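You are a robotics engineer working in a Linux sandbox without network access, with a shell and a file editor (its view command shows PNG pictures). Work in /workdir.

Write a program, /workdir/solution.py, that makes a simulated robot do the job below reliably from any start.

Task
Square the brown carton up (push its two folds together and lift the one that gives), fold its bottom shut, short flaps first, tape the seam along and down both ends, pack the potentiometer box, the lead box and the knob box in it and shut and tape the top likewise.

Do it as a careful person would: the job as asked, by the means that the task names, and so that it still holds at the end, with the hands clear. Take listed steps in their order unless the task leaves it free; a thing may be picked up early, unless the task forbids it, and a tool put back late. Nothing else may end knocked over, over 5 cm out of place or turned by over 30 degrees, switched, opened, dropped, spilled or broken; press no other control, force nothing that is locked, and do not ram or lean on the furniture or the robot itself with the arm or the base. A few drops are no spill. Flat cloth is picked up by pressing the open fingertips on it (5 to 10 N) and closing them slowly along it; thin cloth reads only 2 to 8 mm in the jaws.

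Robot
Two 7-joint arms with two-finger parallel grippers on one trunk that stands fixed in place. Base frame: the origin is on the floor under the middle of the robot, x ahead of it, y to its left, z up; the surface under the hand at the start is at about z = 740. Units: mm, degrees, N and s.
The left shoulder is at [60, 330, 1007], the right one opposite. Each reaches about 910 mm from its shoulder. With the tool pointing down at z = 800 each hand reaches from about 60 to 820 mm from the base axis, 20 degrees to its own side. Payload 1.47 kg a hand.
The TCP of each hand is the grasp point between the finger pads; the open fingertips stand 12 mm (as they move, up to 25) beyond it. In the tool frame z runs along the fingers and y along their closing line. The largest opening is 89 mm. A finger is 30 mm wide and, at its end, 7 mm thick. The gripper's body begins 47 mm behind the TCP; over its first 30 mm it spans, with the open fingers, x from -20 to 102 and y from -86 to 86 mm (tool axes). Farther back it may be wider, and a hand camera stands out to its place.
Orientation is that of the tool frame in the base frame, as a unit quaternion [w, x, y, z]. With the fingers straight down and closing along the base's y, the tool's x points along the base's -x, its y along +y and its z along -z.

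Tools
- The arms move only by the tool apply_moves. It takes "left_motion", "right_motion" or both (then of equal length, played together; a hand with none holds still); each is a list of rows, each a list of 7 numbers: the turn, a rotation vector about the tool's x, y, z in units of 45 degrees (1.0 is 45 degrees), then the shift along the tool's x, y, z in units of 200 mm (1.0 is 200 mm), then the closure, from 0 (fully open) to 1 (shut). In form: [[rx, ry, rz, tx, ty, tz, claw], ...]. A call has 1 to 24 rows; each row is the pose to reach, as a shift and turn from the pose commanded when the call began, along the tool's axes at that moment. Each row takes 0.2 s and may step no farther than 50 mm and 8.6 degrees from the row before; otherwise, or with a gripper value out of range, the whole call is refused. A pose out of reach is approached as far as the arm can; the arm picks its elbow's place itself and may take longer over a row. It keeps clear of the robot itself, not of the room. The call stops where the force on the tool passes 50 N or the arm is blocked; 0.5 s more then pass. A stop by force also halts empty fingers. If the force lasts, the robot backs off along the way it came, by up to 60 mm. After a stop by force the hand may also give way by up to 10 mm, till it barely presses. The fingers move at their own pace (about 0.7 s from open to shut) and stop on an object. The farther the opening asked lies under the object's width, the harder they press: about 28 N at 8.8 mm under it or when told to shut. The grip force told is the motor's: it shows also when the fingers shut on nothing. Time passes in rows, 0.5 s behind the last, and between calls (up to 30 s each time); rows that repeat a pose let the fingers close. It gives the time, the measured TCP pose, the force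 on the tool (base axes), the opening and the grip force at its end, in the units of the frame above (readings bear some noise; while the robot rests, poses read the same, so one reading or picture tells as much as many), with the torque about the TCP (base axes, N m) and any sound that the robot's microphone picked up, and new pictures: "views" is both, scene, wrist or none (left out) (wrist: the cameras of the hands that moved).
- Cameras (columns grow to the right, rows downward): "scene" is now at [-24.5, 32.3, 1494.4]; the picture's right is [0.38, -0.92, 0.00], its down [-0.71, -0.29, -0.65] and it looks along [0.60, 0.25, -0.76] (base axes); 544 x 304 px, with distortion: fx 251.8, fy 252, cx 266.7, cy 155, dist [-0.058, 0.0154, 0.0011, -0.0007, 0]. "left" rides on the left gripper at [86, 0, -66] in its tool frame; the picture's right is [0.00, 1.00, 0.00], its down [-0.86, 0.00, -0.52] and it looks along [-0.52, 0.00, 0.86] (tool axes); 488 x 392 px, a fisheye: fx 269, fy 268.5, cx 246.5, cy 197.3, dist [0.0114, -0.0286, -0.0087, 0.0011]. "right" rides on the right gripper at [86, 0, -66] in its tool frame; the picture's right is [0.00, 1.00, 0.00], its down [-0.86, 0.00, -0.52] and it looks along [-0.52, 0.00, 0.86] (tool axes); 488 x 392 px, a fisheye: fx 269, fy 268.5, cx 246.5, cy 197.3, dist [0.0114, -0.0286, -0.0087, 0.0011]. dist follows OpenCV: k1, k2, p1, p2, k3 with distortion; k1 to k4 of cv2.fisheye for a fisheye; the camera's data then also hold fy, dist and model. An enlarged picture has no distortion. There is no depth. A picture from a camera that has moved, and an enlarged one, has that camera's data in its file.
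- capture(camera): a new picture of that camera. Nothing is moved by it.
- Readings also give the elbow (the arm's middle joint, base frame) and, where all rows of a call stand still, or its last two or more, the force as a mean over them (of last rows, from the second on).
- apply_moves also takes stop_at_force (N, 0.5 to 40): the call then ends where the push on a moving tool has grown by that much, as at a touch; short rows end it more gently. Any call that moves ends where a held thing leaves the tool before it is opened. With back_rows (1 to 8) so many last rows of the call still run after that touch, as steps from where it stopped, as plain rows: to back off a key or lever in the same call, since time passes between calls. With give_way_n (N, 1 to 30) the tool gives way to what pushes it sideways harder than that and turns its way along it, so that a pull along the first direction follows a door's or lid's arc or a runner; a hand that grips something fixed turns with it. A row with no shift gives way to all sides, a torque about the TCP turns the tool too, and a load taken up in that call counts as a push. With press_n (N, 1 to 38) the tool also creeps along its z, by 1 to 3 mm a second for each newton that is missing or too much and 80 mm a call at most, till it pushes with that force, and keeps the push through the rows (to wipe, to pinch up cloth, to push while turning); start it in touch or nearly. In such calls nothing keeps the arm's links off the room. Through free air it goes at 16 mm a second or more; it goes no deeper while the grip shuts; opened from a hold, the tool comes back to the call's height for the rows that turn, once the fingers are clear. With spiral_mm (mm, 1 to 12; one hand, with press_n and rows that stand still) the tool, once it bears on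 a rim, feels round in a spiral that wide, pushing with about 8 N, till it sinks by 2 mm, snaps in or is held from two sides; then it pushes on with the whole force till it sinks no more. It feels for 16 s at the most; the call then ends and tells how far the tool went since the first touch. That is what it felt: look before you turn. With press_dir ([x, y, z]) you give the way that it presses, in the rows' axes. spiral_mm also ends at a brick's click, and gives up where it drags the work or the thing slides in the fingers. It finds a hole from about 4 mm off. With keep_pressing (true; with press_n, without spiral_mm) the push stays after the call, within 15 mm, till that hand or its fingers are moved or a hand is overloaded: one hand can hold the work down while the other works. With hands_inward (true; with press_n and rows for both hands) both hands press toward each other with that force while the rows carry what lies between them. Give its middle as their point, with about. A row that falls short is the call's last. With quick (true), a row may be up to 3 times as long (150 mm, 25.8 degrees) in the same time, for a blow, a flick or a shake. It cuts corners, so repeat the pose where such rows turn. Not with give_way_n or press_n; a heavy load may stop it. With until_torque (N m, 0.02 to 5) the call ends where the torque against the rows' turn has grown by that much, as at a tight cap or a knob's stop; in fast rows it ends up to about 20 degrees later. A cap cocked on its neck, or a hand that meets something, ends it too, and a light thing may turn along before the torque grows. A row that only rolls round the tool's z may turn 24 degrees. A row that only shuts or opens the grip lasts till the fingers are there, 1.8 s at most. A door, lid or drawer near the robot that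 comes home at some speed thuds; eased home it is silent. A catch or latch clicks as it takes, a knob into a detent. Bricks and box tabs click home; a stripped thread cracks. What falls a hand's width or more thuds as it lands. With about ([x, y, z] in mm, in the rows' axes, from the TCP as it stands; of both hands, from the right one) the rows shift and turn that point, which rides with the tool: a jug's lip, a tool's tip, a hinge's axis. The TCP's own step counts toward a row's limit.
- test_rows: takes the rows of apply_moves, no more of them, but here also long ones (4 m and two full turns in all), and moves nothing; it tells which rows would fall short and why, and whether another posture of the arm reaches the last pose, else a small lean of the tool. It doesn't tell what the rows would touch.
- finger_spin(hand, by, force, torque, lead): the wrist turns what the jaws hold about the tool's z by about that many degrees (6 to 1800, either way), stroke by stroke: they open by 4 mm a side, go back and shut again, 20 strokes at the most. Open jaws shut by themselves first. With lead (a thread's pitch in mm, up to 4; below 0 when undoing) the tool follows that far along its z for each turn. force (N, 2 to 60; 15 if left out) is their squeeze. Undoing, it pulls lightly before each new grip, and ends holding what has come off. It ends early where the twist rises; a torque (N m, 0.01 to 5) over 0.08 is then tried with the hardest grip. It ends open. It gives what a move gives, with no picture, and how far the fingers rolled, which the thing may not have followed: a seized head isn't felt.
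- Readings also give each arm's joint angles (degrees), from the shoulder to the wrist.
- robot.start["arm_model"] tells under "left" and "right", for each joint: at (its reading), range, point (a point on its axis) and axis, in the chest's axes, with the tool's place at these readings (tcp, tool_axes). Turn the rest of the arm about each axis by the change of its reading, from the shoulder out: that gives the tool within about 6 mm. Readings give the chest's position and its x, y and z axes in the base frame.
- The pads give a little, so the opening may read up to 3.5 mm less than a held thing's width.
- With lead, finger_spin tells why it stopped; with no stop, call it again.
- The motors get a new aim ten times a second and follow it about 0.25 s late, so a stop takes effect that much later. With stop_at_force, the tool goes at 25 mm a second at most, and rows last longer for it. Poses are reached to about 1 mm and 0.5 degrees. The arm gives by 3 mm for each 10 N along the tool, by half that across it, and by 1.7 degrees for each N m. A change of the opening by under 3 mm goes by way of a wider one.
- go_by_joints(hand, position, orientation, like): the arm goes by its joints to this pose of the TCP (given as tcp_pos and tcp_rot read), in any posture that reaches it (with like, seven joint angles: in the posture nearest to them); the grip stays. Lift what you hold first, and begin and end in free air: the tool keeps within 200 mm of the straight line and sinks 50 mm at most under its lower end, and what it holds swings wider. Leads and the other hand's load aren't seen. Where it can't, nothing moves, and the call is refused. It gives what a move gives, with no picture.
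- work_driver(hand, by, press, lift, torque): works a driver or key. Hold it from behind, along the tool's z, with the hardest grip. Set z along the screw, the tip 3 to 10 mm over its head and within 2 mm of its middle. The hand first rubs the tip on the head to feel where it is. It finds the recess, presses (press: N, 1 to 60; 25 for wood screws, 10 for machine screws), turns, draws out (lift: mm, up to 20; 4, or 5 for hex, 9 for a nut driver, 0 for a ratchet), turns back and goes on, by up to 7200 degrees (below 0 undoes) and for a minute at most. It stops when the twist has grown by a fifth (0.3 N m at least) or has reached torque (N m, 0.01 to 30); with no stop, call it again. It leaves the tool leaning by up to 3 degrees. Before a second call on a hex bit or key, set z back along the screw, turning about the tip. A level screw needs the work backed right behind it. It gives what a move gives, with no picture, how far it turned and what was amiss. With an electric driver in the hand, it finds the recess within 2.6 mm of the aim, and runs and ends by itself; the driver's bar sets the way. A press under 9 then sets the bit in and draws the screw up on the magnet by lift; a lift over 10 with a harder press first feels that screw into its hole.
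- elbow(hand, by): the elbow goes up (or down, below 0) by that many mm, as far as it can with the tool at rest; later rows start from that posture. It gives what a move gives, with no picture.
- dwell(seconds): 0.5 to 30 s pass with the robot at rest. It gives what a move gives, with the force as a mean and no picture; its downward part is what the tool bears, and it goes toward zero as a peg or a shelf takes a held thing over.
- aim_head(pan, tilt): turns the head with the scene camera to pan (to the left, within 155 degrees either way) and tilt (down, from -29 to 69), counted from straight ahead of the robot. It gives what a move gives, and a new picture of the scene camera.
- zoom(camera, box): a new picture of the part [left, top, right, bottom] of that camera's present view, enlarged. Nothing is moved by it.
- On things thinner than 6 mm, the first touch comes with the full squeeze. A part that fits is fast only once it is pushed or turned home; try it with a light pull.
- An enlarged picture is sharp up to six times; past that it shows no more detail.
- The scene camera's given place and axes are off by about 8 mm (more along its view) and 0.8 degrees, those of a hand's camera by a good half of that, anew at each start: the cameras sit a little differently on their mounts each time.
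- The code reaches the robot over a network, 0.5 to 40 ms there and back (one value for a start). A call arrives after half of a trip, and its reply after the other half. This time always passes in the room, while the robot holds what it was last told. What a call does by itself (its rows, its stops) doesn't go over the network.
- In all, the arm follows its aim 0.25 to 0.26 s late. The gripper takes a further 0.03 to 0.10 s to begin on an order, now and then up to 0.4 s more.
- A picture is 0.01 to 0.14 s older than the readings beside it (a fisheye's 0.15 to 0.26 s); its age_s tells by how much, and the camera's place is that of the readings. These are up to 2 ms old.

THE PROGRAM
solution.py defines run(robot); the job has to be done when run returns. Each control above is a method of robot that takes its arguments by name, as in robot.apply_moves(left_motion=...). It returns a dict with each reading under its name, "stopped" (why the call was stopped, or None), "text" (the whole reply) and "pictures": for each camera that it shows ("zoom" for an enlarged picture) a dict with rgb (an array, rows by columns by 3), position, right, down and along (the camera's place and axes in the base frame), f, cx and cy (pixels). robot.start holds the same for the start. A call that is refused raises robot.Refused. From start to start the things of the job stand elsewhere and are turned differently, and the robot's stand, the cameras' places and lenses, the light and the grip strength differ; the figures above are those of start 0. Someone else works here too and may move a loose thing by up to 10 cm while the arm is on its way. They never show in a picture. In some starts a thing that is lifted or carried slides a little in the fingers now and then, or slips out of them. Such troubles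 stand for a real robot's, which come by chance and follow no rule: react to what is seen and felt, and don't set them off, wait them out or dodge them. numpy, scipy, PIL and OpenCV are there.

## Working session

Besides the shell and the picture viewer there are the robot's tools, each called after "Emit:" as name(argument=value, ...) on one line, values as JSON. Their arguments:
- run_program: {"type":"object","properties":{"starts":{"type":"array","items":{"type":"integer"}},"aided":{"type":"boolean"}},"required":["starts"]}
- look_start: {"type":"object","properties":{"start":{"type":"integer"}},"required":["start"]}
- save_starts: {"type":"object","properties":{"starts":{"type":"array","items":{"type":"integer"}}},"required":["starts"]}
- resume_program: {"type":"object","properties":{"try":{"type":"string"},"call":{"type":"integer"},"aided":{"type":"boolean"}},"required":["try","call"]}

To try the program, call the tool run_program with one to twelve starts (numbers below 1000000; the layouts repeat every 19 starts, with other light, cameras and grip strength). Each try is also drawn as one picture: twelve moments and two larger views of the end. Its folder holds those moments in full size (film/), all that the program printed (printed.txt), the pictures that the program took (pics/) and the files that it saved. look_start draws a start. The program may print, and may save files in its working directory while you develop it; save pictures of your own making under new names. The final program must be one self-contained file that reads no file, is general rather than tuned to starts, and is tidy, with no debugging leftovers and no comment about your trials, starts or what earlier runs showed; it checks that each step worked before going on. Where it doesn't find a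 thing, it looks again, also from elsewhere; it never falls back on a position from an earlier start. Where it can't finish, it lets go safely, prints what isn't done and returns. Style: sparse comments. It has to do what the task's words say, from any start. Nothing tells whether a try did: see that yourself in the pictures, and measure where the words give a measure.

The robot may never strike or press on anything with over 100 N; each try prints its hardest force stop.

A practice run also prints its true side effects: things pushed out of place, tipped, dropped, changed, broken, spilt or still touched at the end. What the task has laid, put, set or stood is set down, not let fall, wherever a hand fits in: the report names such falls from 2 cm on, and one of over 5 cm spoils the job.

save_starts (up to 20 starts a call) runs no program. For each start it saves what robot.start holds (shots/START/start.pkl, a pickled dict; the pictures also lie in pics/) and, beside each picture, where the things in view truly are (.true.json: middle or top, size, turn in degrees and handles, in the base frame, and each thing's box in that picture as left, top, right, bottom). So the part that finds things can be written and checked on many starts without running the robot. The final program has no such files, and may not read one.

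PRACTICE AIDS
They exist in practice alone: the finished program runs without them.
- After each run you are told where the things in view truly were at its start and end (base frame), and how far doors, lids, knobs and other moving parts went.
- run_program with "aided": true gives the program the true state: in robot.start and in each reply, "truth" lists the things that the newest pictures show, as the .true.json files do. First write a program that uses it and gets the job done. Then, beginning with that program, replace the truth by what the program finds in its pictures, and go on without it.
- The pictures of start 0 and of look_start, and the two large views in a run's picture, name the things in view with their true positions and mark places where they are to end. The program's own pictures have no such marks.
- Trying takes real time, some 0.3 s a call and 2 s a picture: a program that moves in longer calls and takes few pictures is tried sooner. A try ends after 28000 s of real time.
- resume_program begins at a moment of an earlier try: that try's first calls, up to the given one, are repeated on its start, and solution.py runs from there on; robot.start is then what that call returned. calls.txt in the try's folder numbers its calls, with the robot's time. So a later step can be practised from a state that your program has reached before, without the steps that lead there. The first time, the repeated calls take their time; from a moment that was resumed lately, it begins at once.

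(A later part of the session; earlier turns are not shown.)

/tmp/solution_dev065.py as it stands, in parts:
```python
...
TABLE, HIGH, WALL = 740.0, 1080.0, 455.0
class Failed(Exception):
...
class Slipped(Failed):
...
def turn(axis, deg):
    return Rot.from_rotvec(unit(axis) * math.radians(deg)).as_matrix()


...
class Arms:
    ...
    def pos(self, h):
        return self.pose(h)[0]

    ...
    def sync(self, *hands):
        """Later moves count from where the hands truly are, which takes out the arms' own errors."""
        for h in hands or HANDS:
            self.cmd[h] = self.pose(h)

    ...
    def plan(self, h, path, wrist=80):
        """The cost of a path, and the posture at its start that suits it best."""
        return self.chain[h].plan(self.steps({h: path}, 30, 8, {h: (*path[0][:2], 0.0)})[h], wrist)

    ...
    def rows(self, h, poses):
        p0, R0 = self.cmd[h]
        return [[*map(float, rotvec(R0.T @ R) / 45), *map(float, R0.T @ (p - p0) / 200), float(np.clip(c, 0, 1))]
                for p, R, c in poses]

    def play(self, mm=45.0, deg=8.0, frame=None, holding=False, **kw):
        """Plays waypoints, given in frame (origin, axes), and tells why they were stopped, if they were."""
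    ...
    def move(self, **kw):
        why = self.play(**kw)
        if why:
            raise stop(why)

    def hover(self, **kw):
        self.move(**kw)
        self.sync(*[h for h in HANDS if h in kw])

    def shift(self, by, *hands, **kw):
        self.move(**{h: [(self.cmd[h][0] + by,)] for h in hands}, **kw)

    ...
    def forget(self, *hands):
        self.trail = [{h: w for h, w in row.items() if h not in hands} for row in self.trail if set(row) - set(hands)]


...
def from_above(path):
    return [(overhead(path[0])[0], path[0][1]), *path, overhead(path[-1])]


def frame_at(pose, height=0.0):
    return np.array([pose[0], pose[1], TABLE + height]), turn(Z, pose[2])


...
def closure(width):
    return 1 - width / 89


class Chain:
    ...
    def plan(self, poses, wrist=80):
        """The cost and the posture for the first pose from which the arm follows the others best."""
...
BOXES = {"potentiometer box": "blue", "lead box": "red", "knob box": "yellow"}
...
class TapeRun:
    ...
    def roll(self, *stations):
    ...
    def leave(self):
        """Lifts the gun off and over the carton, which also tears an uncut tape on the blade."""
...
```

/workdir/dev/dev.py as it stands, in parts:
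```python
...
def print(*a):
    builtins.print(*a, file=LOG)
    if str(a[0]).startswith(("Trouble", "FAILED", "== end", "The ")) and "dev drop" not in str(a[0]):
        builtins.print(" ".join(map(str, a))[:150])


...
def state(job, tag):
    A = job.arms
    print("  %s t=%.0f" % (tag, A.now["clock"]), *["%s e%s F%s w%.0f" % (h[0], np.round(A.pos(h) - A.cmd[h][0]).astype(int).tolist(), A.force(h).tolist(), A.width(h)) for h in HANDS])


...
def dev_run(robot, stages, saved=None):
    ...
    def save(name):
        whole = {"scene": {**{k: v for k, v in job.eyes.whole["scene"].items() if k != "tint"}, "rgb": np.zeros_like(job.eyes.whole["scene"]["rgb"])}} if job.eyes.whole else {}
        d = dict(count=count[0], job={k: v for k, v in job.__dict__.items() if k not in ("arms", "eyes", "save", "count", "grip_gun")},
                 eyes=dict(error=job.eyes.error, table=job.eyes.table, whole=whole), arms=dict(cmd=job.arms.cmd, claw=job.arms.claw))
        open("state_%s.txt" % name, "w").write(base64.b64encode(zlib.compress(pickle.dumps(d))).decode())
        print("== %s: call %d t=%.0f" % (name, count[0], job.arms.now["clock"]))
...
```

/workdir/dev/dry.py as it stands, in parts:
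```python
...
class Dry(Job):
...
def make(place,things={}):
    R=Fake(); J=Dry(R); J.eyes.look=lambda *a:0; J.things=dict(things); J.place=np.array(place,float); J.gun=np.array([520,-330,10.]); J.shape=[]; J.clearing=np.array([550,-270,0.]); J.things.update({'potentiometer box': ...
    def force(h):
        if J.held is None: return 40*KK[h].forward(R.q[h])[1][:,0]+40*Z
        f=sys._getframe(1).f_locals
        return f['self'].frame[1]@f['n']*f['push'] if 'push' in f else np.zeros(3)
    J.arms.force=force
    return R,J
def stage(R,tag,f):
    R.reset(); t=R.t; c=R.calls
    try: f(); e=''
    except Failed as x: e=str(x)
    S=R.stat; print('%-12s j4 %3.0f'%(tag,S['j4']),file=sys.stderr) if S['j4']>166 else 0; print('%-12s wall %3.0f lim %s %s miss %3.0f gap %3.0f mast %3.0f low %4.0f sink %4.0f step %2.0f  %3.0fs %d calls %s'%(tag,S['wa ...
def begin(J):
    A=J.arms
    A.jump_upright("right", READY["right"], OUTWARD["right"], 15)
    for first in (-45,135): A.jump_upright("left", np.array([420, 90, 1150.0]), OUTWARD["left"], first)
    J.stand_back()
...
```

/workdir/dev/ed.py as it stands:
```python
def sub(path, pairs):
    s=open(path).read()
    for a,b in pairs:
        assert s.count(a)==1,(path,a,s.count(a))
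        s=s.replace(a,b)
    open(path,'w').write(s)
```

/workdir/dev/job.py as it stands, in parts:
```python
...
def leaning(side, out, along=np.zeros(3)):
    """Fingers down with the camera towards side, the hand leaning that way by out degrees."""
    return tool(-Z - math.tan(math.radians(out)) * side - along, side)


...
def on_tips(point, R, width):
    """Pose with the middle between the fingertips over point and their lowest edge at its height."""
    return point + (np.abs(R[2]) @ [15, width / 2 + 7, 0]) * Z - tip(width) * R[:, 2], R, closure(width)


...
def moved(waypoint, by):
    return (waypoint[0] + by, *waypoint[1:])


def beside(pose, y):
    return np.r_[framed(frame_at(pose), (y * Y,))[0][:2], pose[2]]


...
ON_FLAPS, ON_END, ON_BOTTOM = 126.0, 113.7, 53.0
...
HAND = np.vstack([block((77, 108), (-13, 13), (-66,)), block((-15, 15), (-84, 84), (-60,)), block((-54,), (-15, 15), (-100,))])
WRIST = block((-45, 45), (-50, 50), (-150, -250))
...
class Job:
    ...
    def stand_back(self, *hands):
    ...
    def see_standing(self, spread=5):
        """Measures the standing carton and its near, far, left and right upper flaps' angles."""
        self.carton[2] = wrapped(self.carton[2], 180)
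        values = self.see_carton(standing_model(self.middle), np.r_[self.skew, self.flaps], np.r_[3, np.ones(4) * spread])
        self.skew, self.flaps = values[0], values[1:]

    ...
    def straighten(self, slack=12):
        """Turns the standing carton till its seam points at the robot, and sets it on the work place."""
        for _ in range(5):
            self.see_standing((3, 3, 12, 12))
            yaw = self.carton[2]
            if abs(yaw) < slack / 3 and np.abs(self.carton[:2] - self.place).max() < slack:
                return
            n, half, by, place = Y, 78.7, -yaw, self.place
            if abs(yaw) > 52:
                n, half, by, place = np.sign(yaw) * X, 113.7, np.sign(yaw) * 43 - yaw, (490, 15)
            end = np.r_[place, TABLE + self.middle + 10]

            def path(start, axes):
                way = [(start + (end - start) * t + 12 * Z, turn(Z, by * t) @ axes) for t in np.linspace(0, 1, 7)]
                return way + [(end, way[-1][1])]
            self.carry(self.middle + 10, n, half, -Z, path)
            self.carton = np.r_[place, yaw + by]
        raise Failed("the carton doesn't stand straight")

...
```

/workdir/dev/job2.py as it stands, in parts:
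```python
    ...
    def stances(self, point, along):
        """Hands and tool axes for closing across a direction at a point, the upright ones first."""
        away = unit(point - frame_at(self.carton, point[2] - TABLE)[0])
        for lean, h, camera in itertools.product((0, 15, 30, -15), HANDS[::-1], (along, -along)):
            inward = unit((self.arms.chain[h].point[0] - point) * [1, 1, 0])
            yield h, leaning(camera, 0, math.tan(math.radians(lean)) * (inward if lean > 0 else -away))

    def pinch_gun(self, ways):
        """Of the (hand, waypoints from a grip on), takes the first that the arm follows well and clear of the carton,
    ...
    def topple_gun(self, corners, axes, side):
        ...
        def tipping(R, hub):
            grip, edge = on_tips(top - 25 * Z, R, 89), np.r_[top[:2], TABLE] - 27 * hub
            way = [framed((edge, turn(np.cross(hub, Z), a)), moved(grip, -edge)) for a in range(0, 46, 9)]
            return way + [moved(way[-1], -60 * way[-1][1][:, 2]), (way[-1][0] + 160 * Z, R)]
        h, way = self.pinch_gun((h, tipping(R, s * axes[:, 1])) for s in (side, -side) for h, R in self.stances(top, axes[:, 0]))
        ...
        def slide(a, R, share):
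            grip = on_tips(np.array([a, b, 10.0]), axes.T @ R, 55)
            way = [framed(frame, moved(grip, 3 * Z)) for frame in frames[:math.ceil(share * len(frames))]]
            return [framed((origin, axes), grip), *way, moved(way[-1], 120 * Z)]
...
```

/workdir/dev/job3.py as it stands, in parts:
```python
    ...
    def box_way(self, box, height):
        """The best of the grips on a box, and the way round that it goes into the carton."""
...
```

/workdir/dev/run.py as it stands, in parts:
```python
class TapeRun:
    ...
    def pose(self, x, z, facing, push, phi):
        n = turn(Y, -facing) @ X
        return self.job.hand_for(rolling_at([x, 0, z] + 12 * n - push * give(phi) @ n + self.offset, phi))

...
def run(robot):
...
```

```bash
cd /workdir; for s in 1 17 7; do grep "roll -1" runs/065_start$s/log.txt | cut -c10-90 | head -18; echo; done; grep -n "def roll" -A22 dev/job2.py
```

```text
-15 53 felt 7.3 off [-0.5  0.5] F [1 0 7] L [ 0 -1  0] rip
-100 53 felt 4.8 off [1.  1.7] F [1 0 5] L [1 1 0] rip
-110 53 felt 1.6 off [1.  2.1] F [2 0 3] L [2 0 0] 
-110 53 felt 2.8 off [-2.   2.1] F [-1  0  3] L [0 0 0] 
-114 49 felt 3.0 off [-1.7  1.6] F [-1  0  3] L [2 0 0] 
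-114 49 felt -0.3 off [-4.7  1.6] F [1 0 1] L [1 0 0] 
-114 49 felt 1.4 off [-3.3  0.8] F [-1  0  1] L [1 0 0] 
-114 49 felt 1.2 off [-2.5  0.3] F [0 0 2] L [0 0 0] 
-114 49 felt 3.8 off [-1.6 -0.2] F [-2  0  4] L [ 3  1 -1] 
-114 49 felt -0.3 off [-4.6 -0.2] F [ 0  1 -1] L [1 0 0] 
-114 49 felt 1.3 off [-3.1 -1. ] F [-1  0  1] L [0 1 0] 
-114 49 felt 2.6 off [-2.2 -1.6] F [-2  0  1] L [3 1 0] 
-114 44 felt 1.6 off [-1.8 -1.8] F [-2  1  0] L [2 1 0] 
-114 44 felt 1.7 off [ 0.5 -1.8] F [-2  0  1] L [3 0 0] rip
-114 44 felt 4.3 off [ 2.8 -1.8] F [-4  0  0] L [5 0 0] 
-114 36 felt 5.5 off [ 2.5 -1.8] F [-6  0  0] L [ 4  1 -1] 
-114 26 felt 3.4 off [ 1.5 -1.8] F [-3  0  1] L [5 0 0] rip
-114 16 felt 3.9 off [ 2.6 -1.8] F [-4  0  1] L [ 5 -1  0] rip

-15 53 felt 6.1 off [-1.9 -0.5] F [0 0 6] L [1 0 0] rip
-100 53 felt 3.0 off [0.1 2.7] F [-1 -1  3] L [ 1  1 -1] 
-110 53 felt 1.1 off [0.1 1.1] F [ 0 -1  1] L [0 0 0] 
-110 53 felt 3.4 off [ 0.8 -0.1] F [-2  0  3] L [ 1  0 -1] 
-114 49 felt 3.1 off [ 0.9 -0.3] F [-2 -1  3] L [2 0 0] rip
-114 49 felt 1.0 off [-2.1 -0.3] F [ 0 -1  1] L [-1  0  0] 
-114 49 felt 0.5 off [-1.1 -0.9] F [ 0 -1  1] L [ 0  0 -1] 
-114 49 felt 3.0 off [ 0.1 -1.6] F [-2 -1  3] L [2 0 0] 
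-114 49 felt 0.8 off [-2.9 -1.6] F [-1 -1  1] L [-1  1  0] 
-114 49 felt 1.3 off [-1.9 -2.2] F [-1 -2  1] L [-1  0  0] 
-114 49 felt 1.0 off [-1.  -2.7] F [0 0 1] L [ 1  0 -1] 
-114 49 felt 2.7 off [-0.  -3.3] F [-2  0  2] L [ 2  1 -1] 
-114 44 felt 2.2 off [ 0.4 -3.5] F [-2 -1  1] L [2 0 0] 
-114 44 felt 3.5 off [ 2.1 -3.5] F [-4 -1  1] L [4 0 0] rip
-114 36 felt 4.3 off [ 2.6 -3.5] F [-4 -1  1] L [3 0 0] rip
-114 26 felt 4.6 off [ 2.8 -3.5] F [-5 -1  2] L [4 0 0] 
-114 16 felt 2.5 off [ 2.7 -3.5] F [-2 -1  0] L [4 0 0] 
-114 16 felt 5.0 off [ 4.6 -3.5] F [-5 -1  1] L [4 0 0] rip

-15 53 felt 6.4 off [-8.7 -2.4] F [ 1 -1  6] L [ 0 -1  0] rip, rip
-100 53 felt 5.3 off [-6.7 -0.6] F [-2 -1  5] L [0 0 0] rip
-110 53 felt -0.1 off [-6.7  0.3] F [-1 -1  0] L [ 0 -1  0] 
-110 53 felt -0.6 off [-5.8 -1.3] F [ 0  0 -1] L [ 0 -1 -1] 
-110 53 felt -0.6 off [-4.7 -3.2] F [ 0  0 -1] L [ 0 -1  0] 
-110 53 felt 0.4 off [-3.7 -5. ] F [-2  0 -1] L [ 1  0 -1] 
-110 53 felt 2.6 off [-2.8 -6.4] F [-3  0  1] L [2 0 0] 
-114 49 felt 1.4 off [-2.5 -7. ] F [-2  0  0] L [1 0 1] 
-114 49 felt 0.8 off [-1.7 -7.5] F [-1  0 -1] L [1 0 1] 
-114 49 felt 1.1 off [-0.6 -8.1] F [-2 -1  0] L [1 1 0] 
-114 49 felt 2.5 off [ 0.3 -8.6] F [-3  0  0] L [3 0 0] 
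-114 44 felt 3.8 off [ 0.8 -8.9] F [-4 -1 -2] L [4 1 0] 
-114 36 felt 4.2 off [ 1.  -8.9] F [-4 -1  0] L [4 0 0] rip
-114 26 felt 4.7 off [ 1.3 -8.9] F [-5  0  0] L [4 0 1] 
-114 16 felt 5.5 off [ 1.1 -8.9] F [-6  0  0] L [ 4 -1  0] rip
-114 6 felt 4.5 off [ 0.2 -8.9] F [-4 -1 -1] L [ 3 -1  0] 

193:        def rolled(t, up):
194-            Q = turn(Y, 36 * t) @ turn(X, 145 * t)
195-            return np.r_[grip[0][:2], TABLE + up - (parts @ Q[2]).min()], axes @ Q @ axes.T @ grip[1]
196-        way = [rolled(t, 15) for t in np.linspace(0, 1, 16)]
197-        A.prepare("right", [above, grip, *way], wrist=-50)
198-        A.hover(right=[(*near, closure(60))])
199-        A.move(right=[grip], mm=5, stop_at_force=10)
200-        A.move(right=[(*grip, 1.0)] * 2)
201-        state(self, "right gun pinched")
202-        if abs(A.width("right") - 22) > 4:
203-            raise Failed("the upset tape gun can't be gripped")
204-        A.move(right=way, mm=10, deg=5, holding=True, stop_at_force=25)
205-        A.play(right=[rolled(1, -12)], mm=3, stop_at_force=3, holding=True)
206-        state(self, "touched %.0f" % (A.pos("right") - way[-1][0])[2]); peep(self, "scene")
207-        A.forget("right")
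208-        A.move(right=[(None, None, 0.0)] * 4 + [rolled(t, 0) for t in np.linspace(1, 0.2, 13)] + [moved(near, 20 * Z), above], mm=20, deg=6)
209-        peep(self, "scene")
210-        A.jump_upright("right", READY["right"], OUTWARD["right"], 15)
211-
212-    def gun_way(self, gun):
213-        """The hand's way down to the lying gun and up with it, forward so that the wrist stays off the shoulder."""
214-        F = frame_at(gun)
215-        p, R = self.hand_for(F)
```

```bash
cd /workdir
grep -l "held thing" runs/*/printed.txt runs/*/log.txt 2>/dev/null | xargs grep -H "held thing" | grep -v "dev drop" | sed -e 's/Trouble: a move was stopped: //' -e 's/; the comm.*//' | cut -c6-110 | sort -u | tail -40; ls -d runs/0{57,58,60,61,66}_* | wc -l
```

```text
012_start17/printed.txt:peak t=33.5 | l p=[467.5, 343.6, 970.9] e=[-0.5, 3.4, -1.6]/0.3 F=[0.1, 0.3, -0.1
055_start3/printed.txt:stopped in row 7 (right hand): the held thing left the tool
057_start4/printed.txt:stopped in row 7 (left hand): the held thing left the tool
058_start12/log.txt:stopped in row 10 (right hand): the held thing left the tool
058_start12/printed.txt:stopped in row 10 (right hand): the held thing left the tool
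058_start2/log.txt:stopped in row 15 (right hand): the held thing left the tool
058_start2/log.txt:stopped in row 3 (left hand): the held thing left the tool
058_start2/printed.txt:stopped in row 15 (right hand): the held thing left the tool
058_start2/printed.txt:stopped in row 3 (left hand): the held thing left the tool
059_start3/log.txt:stopped in row 11 (right hand): the held thing left the tool
059_start3/printed.txt:stopped in row 11 (right hand): the held thing left the tool
061_start102/log.txt:stopped in row 12 (right hand): the held thing left the tool
061_start102/printed.txt:stopped in row 12 (right hand): the held thing left the tool
061_start107/log.txt:stopped in row 9 (left hand): the held thing left the tool
061_start107/printed.txt:stopped in row 9 (left hand): the held thing left the tool
061_start109/log.txt:stopped (right hand): the held thing left the tool
061_start109/printed.txt:stopped (right hand): the held thing left the tool
061_start111/log.txt:stopped in row 17 (right hand): the held thing left the tool
061_start111/printed.txt:stopped in row 17 (right hand): the held thing left the tool
066_start204/printed.txt:stopped in row 15 (left hand): the held thing left the tool
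066_start205/printed.txt:stopped in row 7 (right hand): the held thing left the tool
066_start211/printed.txt:stopped in row 12 (right hand): the held thing left the tool
35
```

```bash
cd /workdir; cat dev/x.py; cat dev/job3.py | sed -n 1,111p | grep -n "state\|note\|snap\|peep"; sed -n 1,60p dev/dry.py
```

```text
def setm(job):
    job.eyes.look(); job.middle, job.flaps = ON_BOTTOM, np.array([0, 0, -41., -39]); job.see_standing()


def packs(job):
    for name, x, floor in zip(BOXES, (36, -38, 0), (7, 7, 47)):
        job.attempt(job.pack, name, x, floor, tries=5)


def lost(job):
    job.astray = True; job.clearing = np.array([max(job.clearing[0], 550), -270, 0.0]); job.arms.sync(); job.eyes.look()
    job.arms.claw = {h: closure(job.arms.width(h)) for h in HANDS}


def drops(job):
    """dev: lets the gun go at random rows of its way out, three times a seal"""
    rng = np.random.default_rng(int(abs(job.gun[0] * 100)) + 1)
    S = dict(left=0, rows=None, middle=None)
    call, grip = job.arms.call, job.grip_gun
    def gripping():
        up = grip()
        if S["middle"] != job.middle:
            S["middle"], S["left"] = job.middle, 3
        if S["left"]:
            S["left"] -= 1; S["rows"] = S["k"] = int(rng.integers(3, 56))
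        return up
    def calling(name, **kw):
        if name == "apply_moves" and "right_motion" in kw and S["rows"] is not None:
            if job.held is None:
                S["rows"] = None
            elif len(kw["right_motion"]) >= S["rows"]:
                rows, k = kw["right_motion"][:23], S["rows"]
                rows = rows[:k - 1] + [r[:6] + [closure(32)] for r in (rows + rows[-1:])[k - 1:k + 1]]
                S["rows"] = None
                call(name, **{**kw, "right_motion": rows})
                job.arms.sync("right")
                call(name, right_motion=[[0] * 6 + [1.0]] * 2); job.arms.claw["right"] = 1.0
                print("DROP row", S["k"], job.arms.pos("right"), job.arms.width("right"))
                raise Slipped("dev drop %d" % S["k"])
            else:
                S["rows"] -= len(kw["right_motion"])
        return call(name, **kw)
    job.arms.call, job.grip_gun = calling, gripping


def droptest(job, n, seed, lo=17, hi=62):
    rng = np.random.default_rng(seed)
    for k in range(n):
        up = job.attempt(job.grip_gun)
        A = job.arms
        A.move(right=up[:1], mm=10)
        rows = A.steps({"right": up[1:]}, 30, 6)["right"]
        i = int(rng.integers(lo, hi)); i = min(i * len(rows) // 56, len(rows))
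        A.move(right=rows[:i], mm=31, deg=6.2)
        A.move(right=[(None, None, closure(32))] * 2 + [(None, None, 1.0)] * 2)
        print("DROP row", i, len(rows), A.pos("right"), A.width("right"))
        job.withdraw()
        job.attempt(job.tidy_gun)


def edge(job, phi, up=3, x=560):
    A = job.arms
    job.attempt(job.pick_gun)
    low = lambda h: job.hand_for(rolling_at(np.array([x, -250, TABLE + 12.0 + h]), phi))
    A.prepare("right", [job.hand_for(ON_SHOW), low(100), low(up)])
    A.hover(right=[low(100), low(up + 20)], mm=20, deg=5)
    A.play(right=[low(up)], mm=3, stop_at_force=4)
    A.move(right=[(None, None, closure(50))] * 3 + [(A.cmd["right"][0] - 60 * A.cmd["right"][1][:, 2],)], mm=8)
    A.forget("right"); job.held = job.shown = None
    print("DROP edge", phi); peep(job, "scene")
    job.stand_back()
    job.attempt(job.tidy_gun)


def look(job):
    job.eyes.look()


def pulltest(job):
    gun = job.see_gun()[0]; job.see_standing(); job.astray = True
    job.pull_gun(framed(frame_at(gun), ([35.5, 0, 58],))[0]); job.tidy_gun()
12:        state(self, "splayed"); snap(self)
44:        note(self, "inside " + hue, [100.0 * float(plan_view(pic, colour(pic, hue), rim).mean())])
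62:                state(self, "gripped")
98:        state(self, "in"); peep(self, "left")
100:        state(self, "down %.1f" % (A.pos("left") - inside(1, 0)[0])[2])
import sys,pickle,glob,json
src=''.join(open('/workdir/dev/%s.py'%n).read() for n in ('core','kin','see','eyes','job','job2','job3','run'))
exec(src)
np.set_printoptions(precision=0,suppress=True,linewidth=170)
st=pickle.load(open('/workdir/shots/%s/start.pkl'%(sys.argv[1] if len(sys.argv)>1 else 17),'rb'))
KK={h:Chain(st,h) for h in HANDS}
def links(h,q):
    p,R,pts,ax=KK[h].forward(q); top=p-247*R[:,2]
    return [(pts[0],pts[2],62),(pts[2],pts[3],58),(pts[3],pts[4],58),(pts[4],top,52),(top,p-100*R[:,2],42),(p-60*R[:,2],p+10*R[:,2],18),(p+R@[92,0,-83],p+R@[40,0,-150],20),(p+R@[0,-55,-60],p+R@[0,55,-60],18),(p+R@[-42,0,-90],p+R@[-42,0,-110],13)]
def segd(a,b,c,d):
    t=np.linspace(0,1,7)[:,None]
    return np.linalg.norm((a+(b-a)*t)[:,None]-(c+(d-c)*t)[None],axis=2).min()
VERBOSE=len(sys.argv)>3
class Fake:
    Refused=RuntimeError
    def __init__(s):
        s.q={h:np.array(st[h+'_joint angles'],float) for h in HANDS}; s.w={h:89. for h in HANDS}; s.t=0; s.calls=0; s.reset(); s.start={**st,**s.reply()}; s.thing=22
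    def reset(s): s.stat=dict(wall=0,lim={h:99 for h in HANDS},miss=0,gap=999,mast=999,low=9999,step=0,sink=9999,j4=0)
    def reply(s):
        r=dict(clock=s.t,stopped=None,text='heard: rip snap',pictures={}); s.calls+=1
        for h in HANDS:
            p,R,_,_=KK[h].forward(s.q[h])
            r.update({h+'_tcp_pos':p,h+'_tcp_rot':to_quat(R),h+'_width':s.w[h],h+'_joint angles':s.q[h].copy(),h+'_wrist_force':np.array([0,30.*SIDE[h],10])})
        return r
    def check(s,hs,jump=False):
        S=s.stat
        for h in hs:
            q=s.q[h];K=KK[h];p,R,pts,ax=K.forward(q)
            if h=='left': S['wall']=max(S['wall'],pts[3,1]+100*abs(ax[3,1])+55,pts[4,1]+80,(HAND@R.T+p)[:,1].max())
            m=np.minimum(q-K.lo,K.hi-q)
            if m.min()<S['lim'][h]%100: S['lim'][h]=int(m.min())+100*(m.argmin()+1)
            S['mast']=min(S['mast'],*[np.hypot(*(pts[3]+(pts[4]-pts[3])*t)[:2]) for t in (0,.3,.6,1)])
            S['j4']=max(S['j4'],q[3]); S['low']=min(S['low'],pts[4,2],pts[3,2])
            if jump: S['sink']=min(S['sink'],p[2])
        S['gap']=min(S['gap'],*[segd(a,b,c,d)-r-t for a,b,r in links('left',s.q['left'])[2:] for c,d,t in links('right',s.q['right'])[2:]]) if np.linalg.norm(KK['left'].forward(s.q['left'])[0]-KK['right'].forward(s.q['right'])[0])<420 else S['gap']
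    def apply_moves(s,**kw):
        hs=[h for h in HANDS if h+'_motion' in kw]; P={h:KK[h].forward(s.q[h])[:2] for h in hs}
        n=len(kw[hs[0]+'_motion']); assert n<=24
        for i in range(n):
            for h in hs:
                r=np.array(kw[h+'_motion'][i]); p=P[h][0]+P[h][1]@r[3:6]*200; R=P[h][1]@Rot.from_rotvec(r[:3]*45,degrees=True).as_matrix()
                prev=np.array(kw[h+'_motion'][i-1]) if i else np.zeros(7)
                assert np.linalg.norm(r[3:6]-prev[3:6])*200<=50 and np.linalg.norm(rotvec(Rot.from_rotvec(prev[:3]*45,degrees=True).as_matrix().T@Rot.from_rotvec(r[:3]*45,degrees=True).as_matrix()))<=8.6
                q,m=KK[h].inverse(p,R,s.q[h],8); s.stat['step']=max(s.stat['step'],np.abs(q-s.q[h]).max()); s.q[h]=q; s.stat['miss']=max(s.stat['miss'],m)
                s.w[h]=max(89*(1-r[6]),{'left':51,'right':22}[h])
            if i%2==0 or i==n-1: s.check(hs)
        s.t+=0.2*n+0.5; s.flag('rows',hs)
        return s.reply()
    def go_by_joints(s,hand,position,orientation,like):
        q,m=KK[hand].inverse(np.array(position),from_quat(orientation),like); s.stat['miss']=max(s.stat['miss'],m); q0=s.q[hand]
        for t in np.linspace(0,1,13): s.q[hand]=q0+(q-q0)*t; s.check([hand],True)
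        s.t+=3; s.flag('jump from %s'%q0,[hand])
        return s.reply()
    def flag(s,tag,hs):
        S=s.stat; now=dict(wall=S['wall']>468 and round(S['wall']),miss=S['miss']>3 and round(S['miss']),gap=S['gap']<15 and round(S['gap']),mast=S['mast']<135 and round(S['mast']),step=S['step']>30 and round(S['step']))
        new={k:v for k,v in now.items() if v and v!=S.get('_'+k)}
        for k,v in new.items(): S['_'+k]=v
        if new and VERBOSE:
            import traceback
            print('     ',new,tag,[f.name for f in traceback.extract_stack() if f.filename=='<string>' and f.name not in ('call','play','move','hover','jump','jump_upright','prepare')][-2:],*['%s %s %s'%(h[0],KK[h].forward(s.q[h])[0],s.q[h]) for h in hs])
```

```bash
cd /workdir; grep -n "pinch_gun\|pull_gun" dev/*.py; sed -n '/def stances/,/def right_gun/p' dev/job2.py | grep -n "print\|note\|state\|peep"; grep -n "def roll\b" -A24 dev/run.py; grep -n "def leave" -A10 dev/run.py; sed -n 15,72p dev/job3.py; cat dev/ed.py; sed -n 60,124p dev/dry.py | cut -c1-220
```

```text
dev/job2.py:113:                    self.pull_gun(framed(frame_at(gun), ([35.5, 0, 58],))[0])
dev/job2.py:123:    def pinch_gun(self, ways):
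dev/job2.py:149:        h, way = self.pinch_gun((h, tipping(R, s * axes[:, 1])) for s in (side, -side) for h, R in self.stances(top, axes[:, 0]))
dev/job2.py:167:        h, way = self.pinch_gun((h, slide(a, R, share)) for share in (1, 0.65, 0.4, 0.2)
dev/job2.py:175:    def pull_gun(self, top):
dev/job2.py:179:        h, way = self.pinch_gun((h, [moved(on_tips(top, R, 0), d) for d in (4 * Z, by, by + 120 * Z)])
dev/x.py:83:    job.pull_gun(framed(frame_at(gun), ([35.5, 0, 58],))[0]); job.tidy_gun()
17:                note(self, "reach " + h, np.r_[len(way), grip[1][:, 2] * 10])
22:                state(self, "pinched")
56:        state(self, "dragged")
67:        state(self, "pulled")
26:    def roll(self, *stations):
27-        A = self.arms
28-        x, z, facing, push, phi = self.at = stations[-1]
29-        n = turn(Y, -facing) @ X
30-        least = 1.5 if 90 < facing < 180 else push - 1.7
31-        for _ in range(12):
32-            A.move(frame=self.frame, right=[self.pose(*s) for s in (*stations, self.at)], mm=5, deg=3, holding=True, stop_at_force=20)
33-            force, stations = (A.force("right") - self.free) @ self.frame[1], [self.at]
34-            felt = force @ n
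35-            note_roll(self.job, x, z, facing, felt, self.offset, self.free)
36-            # a push from below means that the roller is still on top of the edge
37-            if facing > 90 and force[2] > 2.5 and facing - math.degrees(math.atan2(force[2], force[0])) > 22:
38-                self.offset[0] -= 3
39-                continue
40-            self.offset += np.clip(0.8 * (felt - push) * (n @ give(phi) @ n), -4, 4) * n
41-            if least < felt < push + 3:
42-                return
43-        raise Failed("the roller doesn't meet the carton")
44-
45-    def finish(self):
46-        """Rolls on as far as the arm has room by its shoulder, then tilts the blade into the tape."""
47-        A, end = self.arms, TAIL
48-        try:
49-            self.roll((-113.7, end, 180, 4.5, 42))
50-        except Slipped:
63:    def leave(self):
64-        """Lifts the gun off and over the carton, which also tears an uncut tape on the blade."""
65-        if self.at is not None:
66-            x, z, facing, _, phi = self.at
67-            x, phi = x + 16 * math.cos(math.radians(facing)), np.clip(phi, 58, 76)
68-            self.arms.move(frame=self.frame, right=[self.pose(x, z + 16 * (facing == 90), facing, 0, phi), self.pose(x, 100, facing, 0, phi)], mm=10, holding=True)
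69-            self.arms.forget("right")
70-
71-
72-def run(robot):
73-    job = Job(robot)
        A.move(frame=F, **both(*[spread(a) for a in (65, 55, 45, 35)], spread(35, 0, 90)))
        self.stand_back()
        self.see_standing((5, 5, 15, 15))
        if self.flaps[2:].max() > -30:
            raise Failed("the top flaps don't stay open")

    def box_way(self, box, height):
        """The best of the grips on a box, and the way round that it goes into the carton."""
        A, options = self.arms, []
        inward = unit(np.r_[A.chain["left"].point[0][:2] - box[:2], 0])
        for flip in (0, 180):
            B = frame_at(box + [0, 0, flip])
            for lean in (0, 5, 10, 15):
                tilt = turn(B[1][:, 0], -lean * np.sign(inward @ B[1][:, 1]))
                p, R, _ = framed((B[0] + 25 * Z, tilt @ B[1]), moved(box_grip(height), -25 * Z))
                hand = HAND @ R.T + p
                near = np.abs((hand - frame_at(self.carton)[0]) @ frame_at(self.carton)[1])[:, :2] - [115, 140]
                crowding = max(hand[:, 1].max() - max(WALL, box[1] + 70), 0) + max(15 - near.max(1).min(), 0)
                for yaw in (90, -90):
                    inside = framed(frame_at(self.carton + [0, 0, yaw]), box_grip(height))
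                    way = [(p + 190 * Z, R), (p, R), (p + 210 * Z, R), moved(inside, 215 * Z), inside]
                    options.append((A.plan("left", from_above(way))[0] + 2 * crowding + 4 * lean, way, yaw))
                if min(option[0] for option in options[-2:]) < 40 + 2 * crowding:
                    break
        return min(options, key=lambda option: option[0])[1:]

    def shows_inside(self, hue):
        rim = lattice(np.r_[-105:106:3], np.r_[-70:71:3], 100) @ frame_at(self.carton)[1].T + frame_at(self.carton)[0]
        pic = self.eyes.close_up([rim.reshape(-1, 3)], 10, "left")
        note(self, "inside " + hue, [100.0 * float(plan_view(pic, colour(pic, hue), rim).mean())])
        return plan_view(pic, colour(pic, hue), rim).mean() > 0.02

    def grip_box(self, name):
        """Grips a box, and gives its height and the way round that it goes into the carton."""
        A, hue = self.arms, BOXES[name]
        for _ in range(4):
            *box, height = self.see(name, hue, box_model, (500, 300, 0, 46), [5], turns=range(-90, 90, 10), known=False)
            height = 40 if height < 46 else 52
            box = self.eyes.measure(hue, lambda: box_model(height), box, camera=self.eyes.camera)[0]
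            way, yaw = self.box_way(box, height)
            above, grip = way[:2]
            A.prepare("left", from_above(way))
            A.hover(left=[(*above, closure(80)), moved(grip, 60 * Z)])
            A.move(left=[moved(grip, 36 * Z)], mm=12)
            if self.unmoved(hue, lambda: box_model(height), box, ("left", "scene")):
                A.move(left=[grip], mm=5, stop_at_force=8)
                A.move(left=[(*grip, 1.0)] * 2)
                state(self, "gripped")
                if abs(A.width("left") + height - 91) < 4:
                    self.box = grip
                    return height, yaw
                A.move(left=[(*grip, closure(80))] * 2)
            A.move(left=[above])
            self.stand_back()
        raise Failed(f"the {name} can't be gripped")

    def put_box(self):
        """Sets the held box back where it was taken from."""
def sub(path, pairs):
    s=open(path).read()
    for a,b in pairs:
        assert s.count(a)==1,(path,a,s.count(a))
        s=s.replace(a,b)
    open(path,'w').write(s)
            print('     ',new,tag,[f.name for f in traceback.extract_stack() if f.filename=='<string>' and f.name not in ('call','play','move','hover','jump','jump_upright','prepare')][-2:],*['%s %s %s'%(h[0],KK[h].forwa
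    def dwell(s,seconds): s.t+=seconds; return s.reply()
    def aim_head(s,**k): return s.reply()
def note(*a): pass
state=snap=note_tape=note_grip=note_roll=where=peep=note
class Dry(Job):
    def see(self,what,hue,model,guess,spread=(),**kw):
        return np.r_[self.things.get(what,guess),40][:len(guess)]
    def unmoved(self,*a): return True
    def save(self,n): pass
    def check_grip(self): pass
    def attempt(self,step,*a,tries=3): return step(*a)
    def shows_inside(self,hue):
        self.seen=not getattr(self,'seen',True); return self.seen
    def tape(self): self.lay_tape()
    def shows_tape(self,*a): return True
    def see_gun(self): return self.things.get('tape gun',self.gun),gun_model,0
_plan=Chain.plan
def plan2(self,poses,wrist=80):
    c,q=_plan(self,poses,wrist)
    if VERBOSE and c>70:
        import traceback
        print('   cost %.0f'%c,'lr'[self.side<0],q,[f.name for f in traceback.extract_stack() if f.filename=='<string>'][-6:-2])
        if len(sys.argv)>4:
          for first in range(20 if self.side>0 else -40,161,20):
            s,m=self.posture(*poses[0][:2],first,wrist); q=s; out=[]
            for p,R,_ in poses:
                q,m=self.inverse(p,R,q,4); _,_,P,ax=self.forward(q)
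                out.append([max(P[3,1]+100*abs(ax[3,1])+55,P[4,1]+80),-min(np.hypot(*(P[3]+(P[4]-P[3])*t)[:2]) for t in (0,.3,.6,1)),-P[3,2],-np.minimum(q-self.lo,self.hi-q).min(),-abs(q[5]),m])
            print('        ',s,'wall,mast,elbow z,lim,j6,miss',np.abs(np.max(out,0)),q)
    return c,q
Chain.plan=plan2
def make(place,things={}):
    R=Fake(); J=Dry(R); J.eyes.look=lambda *a:0; J.things=dict(things); J.place=np.array(place,float); J.gun=np.array([520,-330,10.]); J.shape=[]; J.clearing=np.array([550,-270,0.]); J.things.update({'potentiometer box':
    def force(h):
        if J.held is None: return 40*KK[h].forward(R.q[h])[1][:,0]+40*Z
        f=sys._getframe(1).f_locals
        return f['self'].frame[1]@f['n']*f['push'] if 'push' in f else np.zeros(3)
    J.arms.force=force
    return R,J
def stage(R,tag,f):
    R.reset(); t=R.t; c=R.calls
    try: f(); e=''
    except Failed as x: e=str(x)
    S=R.stat; print('%-12s j4 %3.0f'%(tag,S['j4']),file=sys.stderr) if S['j4']>166 else 0; print('%-12s wall %3.0f lim %s %s miss %3.0f gap %3.0f mast %3.0f low %4.0f sink %4.0f step %2.0f  %3.0fs %d calls %s'%(tag,S['wa
def begin(J):
    A=J.arms
    A.jump_upright("right", READY["right"], OUTWARD["right"], 15)
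    for first in (-45,135): A.jump_upright("left", np.array([420, 90, 1150.0]), OUTWARD["left"], first)
    J.stand_back()
def whole(place,flat=None):
    R,J=make(place); print('place',place)
    stage(R,'begin',lambda:begin(J))
    J.carton=np.array(flat or [place[0]-50,50,0.])
    stage(R,'pop',lambda:(J.pop_open(),J.stand_back()))
    stage(R,'overfold',lambda:(J.overfold(25,20),J.stand_back()))
    stage(R,'stand',J.stand_up)
    stage(R,'shut',lambda:J.shut(168))
    stage(R,'tape',J.seal)
    stage(R,'turn',J.turn_over)
    stage(R,'fill',J.fill)
    stage(R,'shut',lambda:J.shut(112))
    stage(R,'tape',J.seal)
if __name__=='__main__':
    for pl in eval(sys.argv[2]): whole(pl)
```

```bash
cd /workdir/dev; sed -n 116,140p job2.py; sed -n 175,186p job2.py; grep -n "113.7, 48.8, 0" job2.py
```

```text
    def stances(self, point, along):
        """Hands and tool axes for closing across a direction at a point, the upright ones first."""
        away = unit(point - frame_at(self.carton, point[2] - TABLE)[0])
        for lean, h, camera in itertools.product((0, 15, 30, -15), HANDS[::-1], (along, -along)):
            inward = unit((self.arms.chain[h].point[0] - point) * [1, 1, 0])
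            yield h, leaning(camera, 0, math.tan(math.radians(lean)) * (inward if lean > 0 else -away))

    def pinch_gun(self, ways):
        """Of the (hand, waypoints from a grip on), takes the first that the arm follows well and clear of the carton,
        and shuts the hand at its grip."""
        A, F = self.arms, frame_at(self.carton)
        for h, (grip, *way) in ways:
            path = [moved(grip, 150 * Z), grip, *way]
            hand = (np.vstack([np.r_[HAND * [1, 1 - 0.4 * grip[2], 1], WRIST] @ w[1].T + w[0] for w in path]) - F[0]) @ F[1]
            gap = (np.abs(hand) - [114, 80, self.middle + 105]).max(1).min()
            if gap > 0 and hand[:, 2].min() > 35 and A.plan(h, from_above(path))[0] < 150:
                note(self, "reach " + h, np.r_[len(way), grip[1][:, 2] * 10])
                A.prepare(h, from_above(path))
                A.hover(**{h: [path[0], moved(grip, 60 * Z)]})
                A.move(**{h: [grip]}, mm=5, stop_at_force=10)
                A.move(**{h: [(*grip[:2], 1.0)] * 2})
                state(self, "pinched")
                return h, [w[:2] for w in way]
        raise Failed("the tape gun lies out of reach")

    def pull_gun(self, top):
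        """Presses the shut fingertips on top of the roll and slides the gun out from the carton, or else nearer."""
        by = (self.carton[1] - 240 - top[1]) * Y if top[1] > self.carton[1] - 200 else np.r_[self.clearing[:2] - top[:2], 0]
        by *= min(160 / np.linalg.norm(by), 1)
        h, way = self.pinch_gun((h, [moved(on_tips(top, R, 0), d) for d in (4 * Z, by, by + 120 * Z)])
                                for along in (-Y, X) for h, R in self.stances(top, along))
        self.arms.play(**{h: [(None,)] * 8 + way[:1]}, mm=12, press_n=9)
        state(self, "pulled")
        self.arms.forget(h)
        self.arms.shift(120 * Z, h)

    def right_gun(self, gun):
308:            run.roll((113.7, 48.8, 0, 5, 88), (113.7, 48.8, 30, 5, 87), (110, 52.8, 60, 5, 86), (110, 52.8, 90, 6, 85), (105, 52.8, 90, 6, 84))
```

```bash
cd /workdir/dev; python3 - <<'E'
from ed import sub
sub('run.py',[
("""        least = 1.5 if 90 < facing < 180 else push - 1.7
""","""        least = 1.5 if facing % 90 else push - 1.7
"""),
("""            felt = force @ n
""","""            felt, contact = force @ n, math.degrees(math.atan2(force[2], force[0]))
"""),
("""            # a push from below means that the roller is still on top of the edge
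            if facing > 90 and force[2] > 2.5 and facing - math.degrees(math.atan2(force[2], force[0])) > 22:
                self.offset[0] -= 3
                continue
""","""            # a push that lags behind the face's normal means that the roller isn't round the edge yet
            if z > 43 and (x > 100 and force[0] > 3.5 and facing - contact > 35 or x < -100 and force[2] > 2.5 and facing - contact > 22):
                self.offset += 3 * turn(Y, -contact - 20) @ Z
                continue
"""),
("""            self.arms.move(frame=self.frame, right=[self.pose(x, z + 16 * (facing == 90), facing, 0, phi), self.pose(x, 100, facing, 0, phi)], mm=10, holding=True)
""","""            self.offset[2] = max(self.offset[2], -3)
            way = [self.pose(x, z + 16 * (0 < facing <= 90), facing, 0, phi), self.pose(x, 100, facing, 0, phi)]
            self.arms.move(frame=self.frame, right=way + [moved(self.pose(90, 100, 0, 0, 72), -140 * Y)] * (x > 0), mm=10, holding=True)
"""),
])
sub('job2.py',[
("""            run.roll((113.7, 48.8, 0, 5, 88), (113.7, 48.8, 30, 5, 87), (110, 52.8, 60, 5, 86), (110, 52.8, 90, 6, 85), (105, 52.8, 90, 6, 84))
""","""            run.roll((113.7, 48.8, 0, 5, 88), (113.7, 48.8, 30, 5, 87), (110, 52.8, 60, 5, 86))
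            run.roll((110, 52.8, 90, 6, 85), (105, 52.8, 90, 6, 84))
"""),
("    def pinch_gun(self, ways):","    def take_hold(self, what, ways):"),
("""        A, F = self.arms, frame_at(self.carton)
        for h, (grip, *way) in ways:
            path = [moved(grip, 150 * Z), grip, *way]
""","""        A = self.arms
        for h, (grip, *way) in ways:
            path = [drawn_back(grip, 150), grip, *way]
"""),
("""            hand = (np.vstack([np.r_[HAND * [1, 1 - 0.4 * grip[2], 1], WRIST] @ w[1].T + w[0] for w in path]) - F[0]) @ F[1]
            gap = (np.abs(hand) - [114, 80, self.middle + 105]).max(1).min()
            if gap > 0 and hand[:, 2].min() > 35 and A.plan(h, from_above(path))[0] < 150:
""","""            hand = np.vstack([np.r_[HAND * [1, 1 - 0.4 * grip[2], 1], WRIST] @ w[1].T + w[0] for w in path])
            if self.gap_to(hand) > 0 and hand[:, 2].min() > TABLE + 35 and A.plan(h, from_above(path))[0] < 150:
"""),
("A.hover(**{h: [path[0], moved(grip, 60 * Z)]})","A.hover(**{h: [path[0], drawn_back(grip, 60)]})"),
("""        raise Failed("the tape gun lies out of reach")
""","""        raise Failed(f"the {what} lies out of reach")

    def pull(self, what, top, by, stances):
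        \"\"\"Presses the shut fingertips on a thing's top and slides it along the table.\"\"\"
        A = self.arms
        h, way = self.take_hold(what, ((h, [moved(on_tips(top, R, 0), d) for d in (4 * Z, by, by + 120 * Z)]) for h, R in stances))
        A.play(**{h: [(None,)] * 8 + way[:1]}, mm=12, press_n=9, press_dir=(-A.cmd[h][1][2]).tolist())
        state(self, "pulled")
        A.forget(h)
        A.move(**{h: [drawn_back(A.cmd[h], 120)]})
"""),
("""    def take_hold(self, what, ways):""","""    def gap_to(self, points):
        \"\"\"How far the points stay off the standing carton and the room under its splayed flaps.\"\"\"
        origin, axes = frame_at(self.carton)
        half = 80 + 76 * math.sin(math.radians(max(-self.flaps[2:].min(), 0)))
        return (np.abs((points - origin) @ axes) - [114, half, self.middle + 105]).max(1).min()

    def take_hold(self, what, ways):"""),
("h, way = self.pinch_gun((h, tipping(R, s * axes[:, 1])) for s in (side, -side) for h, R in self.stances(top, axes[:, 0]))",
 "h, way = self.take_hold(\"tape gun\", ((h, tipping(R, s * axes[:, 1])) for s in (side, -side) for h, R in self.stances(top, axes[:, 0])))"),
("""        h, way = self.pinch_gun((h, slide(a, R, share)) for share in (1, 0.65, 0.4, 0.2)
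                                for h, R in self.stances(origin, axes[:, 0]) for a in (-85, -130, -56))
""","""        h, way = self.take_hold("tape gun", ((h, slide(a, R, share)) for share in (1, 0.65, 0.4, 0.2)
                                             for h, R in self.stances(origin, axes[:, 0]) for a in (-85, -130, -56)))
"""),
("""        \"\"\"Presses the shut fingertips on top of the roll and slides the gun out from the carton, or else nearer.\"\"\"
""","""        \"\"\"Slides the gun by the top of its roll out from the carton, or else nearer.\"\"\"
"""),
("""        by *= min(160 / np.linalg.norm(by), 1)
        h, way = self.pinch_gun((h, [moved(on_tips(top, R, 0), d) for d in (4 * Z, by, by + 120 * Z)])
                                for along in (-Y, X) for h, R in self.stances(top, along))
        self.arms.play(**{h: [(None,)] * 8 + way[:1]}, mm=12, press_n=9)
        state(self, "pulled")
        self.arms.forget(h)
        self.arms.shift(120 * Z, h)
""","""        self.pull("tape gun", top, by * min(160 / np.linalg.norm(by), 1), [*self.stances(top, -Y), *self.stances(top, X)])
"""),
("way + [moved(way[-1], -60 * way[-1][1][:, 2]), (way","way + [drawn_back(way[-1], 60), (way"),
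])
sub('job.py',[("def beside(pose, y):","""def drawn_back(waypoint, mm):
    return moved(waypoint, -mm * waypoint[1][:, 2])


def beside(pose, y):""")])
sub('job3.py',[
("""                near = np.abs((hand - frame_at(self.carton)[0]) @ frame_at(self.carton)[1])[:, :2] - [115, 140]
                crowding = max(hand[:, 1].max() - max(WALL, box[1] + 70), 0) + max(15 - near.max(1).min(), 0)
""","""                gap = self.gap_to(hand * [1, 1, 0] + TABLE * Z)
                crowding = max(hand[:, 1].max() - max(WALL, box[1] + 70), 0) + max(25 - gap, 0)
"""),
("+ 2 * crowding + 4 * lean, way, yaw))","+ 2 * crowding + 4 * lean, way, yaw, gap))"),
("""The best of the grips on a box, and the way round that it goes into the carton.""","""The best of the grips on a box, the way round that it goes into the carton, and the hand's gap to the carton."""),
("""            way, yaw = self.box_way(box, height)
""","""            way, yaw, gap = self.box_way(box, height)
            note(self, "box gap", np.r_[box, height, gap])
            if gap < -8:
                self.pull_box(name, np.r_[box[:2], TABLE + height])
                continue
"""),
("""        for _ in range(4):
            *box, height""","""        for _ in range(5):
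            *box, height"""),
("""    def grip_box(self, name):""","""    def pull_box(self, name, top):
        \"\"\"Slides a box out to the left that lies too near the carton for the hand.\"\"\"
        origin, axes = frame_at(self.carton)
        x, y, _ = (top - origin) @ axes
        away = [np.tan(np.radians([ahead * np.sign(x), aside, 0])) for ahead in (0, 20) for aside in (20, 32, 44)]
        self.pull(name, top, np.clip(240 - y, 50, 180) * axes[:, 1], [("left", leaning(s * X, 0, axes @ a)) for a in away for s in (1, -1)])
        self.stand_back()
        self.see_standing()

    def grip_box(self, name):"""),
])
E
cat >> x.py <<'E'


def boxdrops(job, seed=0, lo=0.35, hi=1.0, n=2):
    """dev: lets n of the boxes go on their way over, once each"""
    rng = np.random.default_rng(int(abs(job.gun[0] * 100)) + seed)
    S = dict(todo=[list(BOXES)[i] for i in rng.permutation(3)[:n]], armed=False)
    call, grip = job.arms.call, job.grip_box
    def gripping(name):
        out = grip(name)
        S["armed"] = name in S["todo"]
        if S["armed"]:
            S["todo"].remove(name)
        S["name"] = name
        return out
    def calling(name, **kw):
        if name == "apply_moves" and S["armed"] and len(kw.get("left_motion", ())) > 8:
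            S["armed"], rows = False, kw["left_motion"][:23]
            k = int(rng.uniform(lo, hi) * len(rows))
            call(name, **{**kw, "left_motion": rows[:k - 1] + [r[:6] + [closure(66)] for r in (rows + rows[-1:])[k - 1:k + 1]]})
            job.arms.sync("left")
            call(name, left_motion=[[0] * 6 + [1.0]] * 2); job.arms.claw["left"] = 1.0
            print("DROP", S["name"], "row", k, len(rows), np.round(job.arms.pos("left") - frame_at(job.carton)[0]))
            raise Slipped("dev drop %d" % k)
        return call(name, **kw)
    job.arms.call, job.grip_box = calling, gripping
E
sed -i 's/"save", "count", "grip_gun")/"save", "count", "grip_gun", "grip_box")/' dev.py
cat > /tmp/e3.py <<'E'
import sys
sys.argv=['x','17']
exec(open('/workdir/dev/dry.py').read().replace("if __name__=='__main__'","if 0"))
import glob,json
def setup():
    R,J=make((515,35)); begin(J); J.carton=np.array([515,35,0.]); J.middle=ON_BOTTOM; J.flaps=np.array([0,0,-40,-40.]); return R,J
R,J=setup()
for b in [(498,227,-33),(701,204,-17),(440,246,152),(489,243,-81),(292,242,92),(604,197,-23),(515,142,0),(515,175,90),(450,160,40),(600,150,-40),(665,100,90),(670,40,90),(370,90,80),(350,30,90)]:
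    gap=J.box_way(np.array(b,float),40)[2]
    if gap<-8:
        def f(): J.pull_box('box',np.r_[b[:2],780.])
        def note(j,t,v): print('   ',t,v)
        stage(R,'%s gap %.0f'%(b,gap),f); J.stand_back()
    else: print(b,'gap %.0f'%gap)
E
python3 /tmp/e3.py 2>&1 | cut -c1-170
```

```text
(350, 30, 90) gap -33 j4 176
(498, 227, -33) gap -4
(701, 204, -17) gap 14
(440, 246, 152) gap 11
(489, 243, -81) gap -7
(292, 242, 92) gap 46
    reach left [ 2. -0. -3. -9.]
(604, 197, -23) gap -46 wall 455 lim 338 99 miss   0 gap 999 mast 278 low 1054 sink 1080 step  9   17s 8 calls 
(515, 142, 0) gap -106 wall   0 lim 99 99 miss   0 gap 999 mast 999 low 9999 sink 9999 step  0    0s 0 calls the box lies out of reach
    reach left [ 2. -0. -5. -8.]
(515, 175, 90) gap -69 wall 517 lim 338 99 miss   0 gap 999 mast 216 low 1047 sink 1080 step 11   18s 8 calls 
    reach left [ 2.  3. -7. -7.]
(450, 160, 40) gap -65 wall 563 lim 426 99 miss   0 gap 999 mast 132 low 1023 sink 1080 step 13   19s 8 calls 
(600, 150, -40) gap -79 wall   0 lim 99 99 miss   0 gap 999 mast 999 low 9999 sink 9999 step  0    0s 0 calls the box lies out of reach
    reach left [ 2. -0. -3. -9.]
(665, 100, 90) gap -48 wall 459 lim 338 99 miss   0 gap 999 mast 281 low 1049 sink 1080 step  9   20s 9 calls 
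    reach left [ 2. -0. -3. -9.]
(670, 40, 90) gap -43 wall 448 lim 338 99 miss   0 gap 328 mast 278 low 1044 sink 1080 step  8   20s 9 calls 
(370, 90, 80) gap -54 wall   0 lim 99 99 miss   0 gap 999 mast 999 low 9999 sink 9999 step  0    0s 0 calls the box lies out of reach
    reach left [ 2.  3. -3. -9.]
(350, 30, 90) gap -33 wall 438 lim 405 99 miss   0 gap 290 mast 133 low 1018 sink 1080 step 15   20s 9 calls 
```

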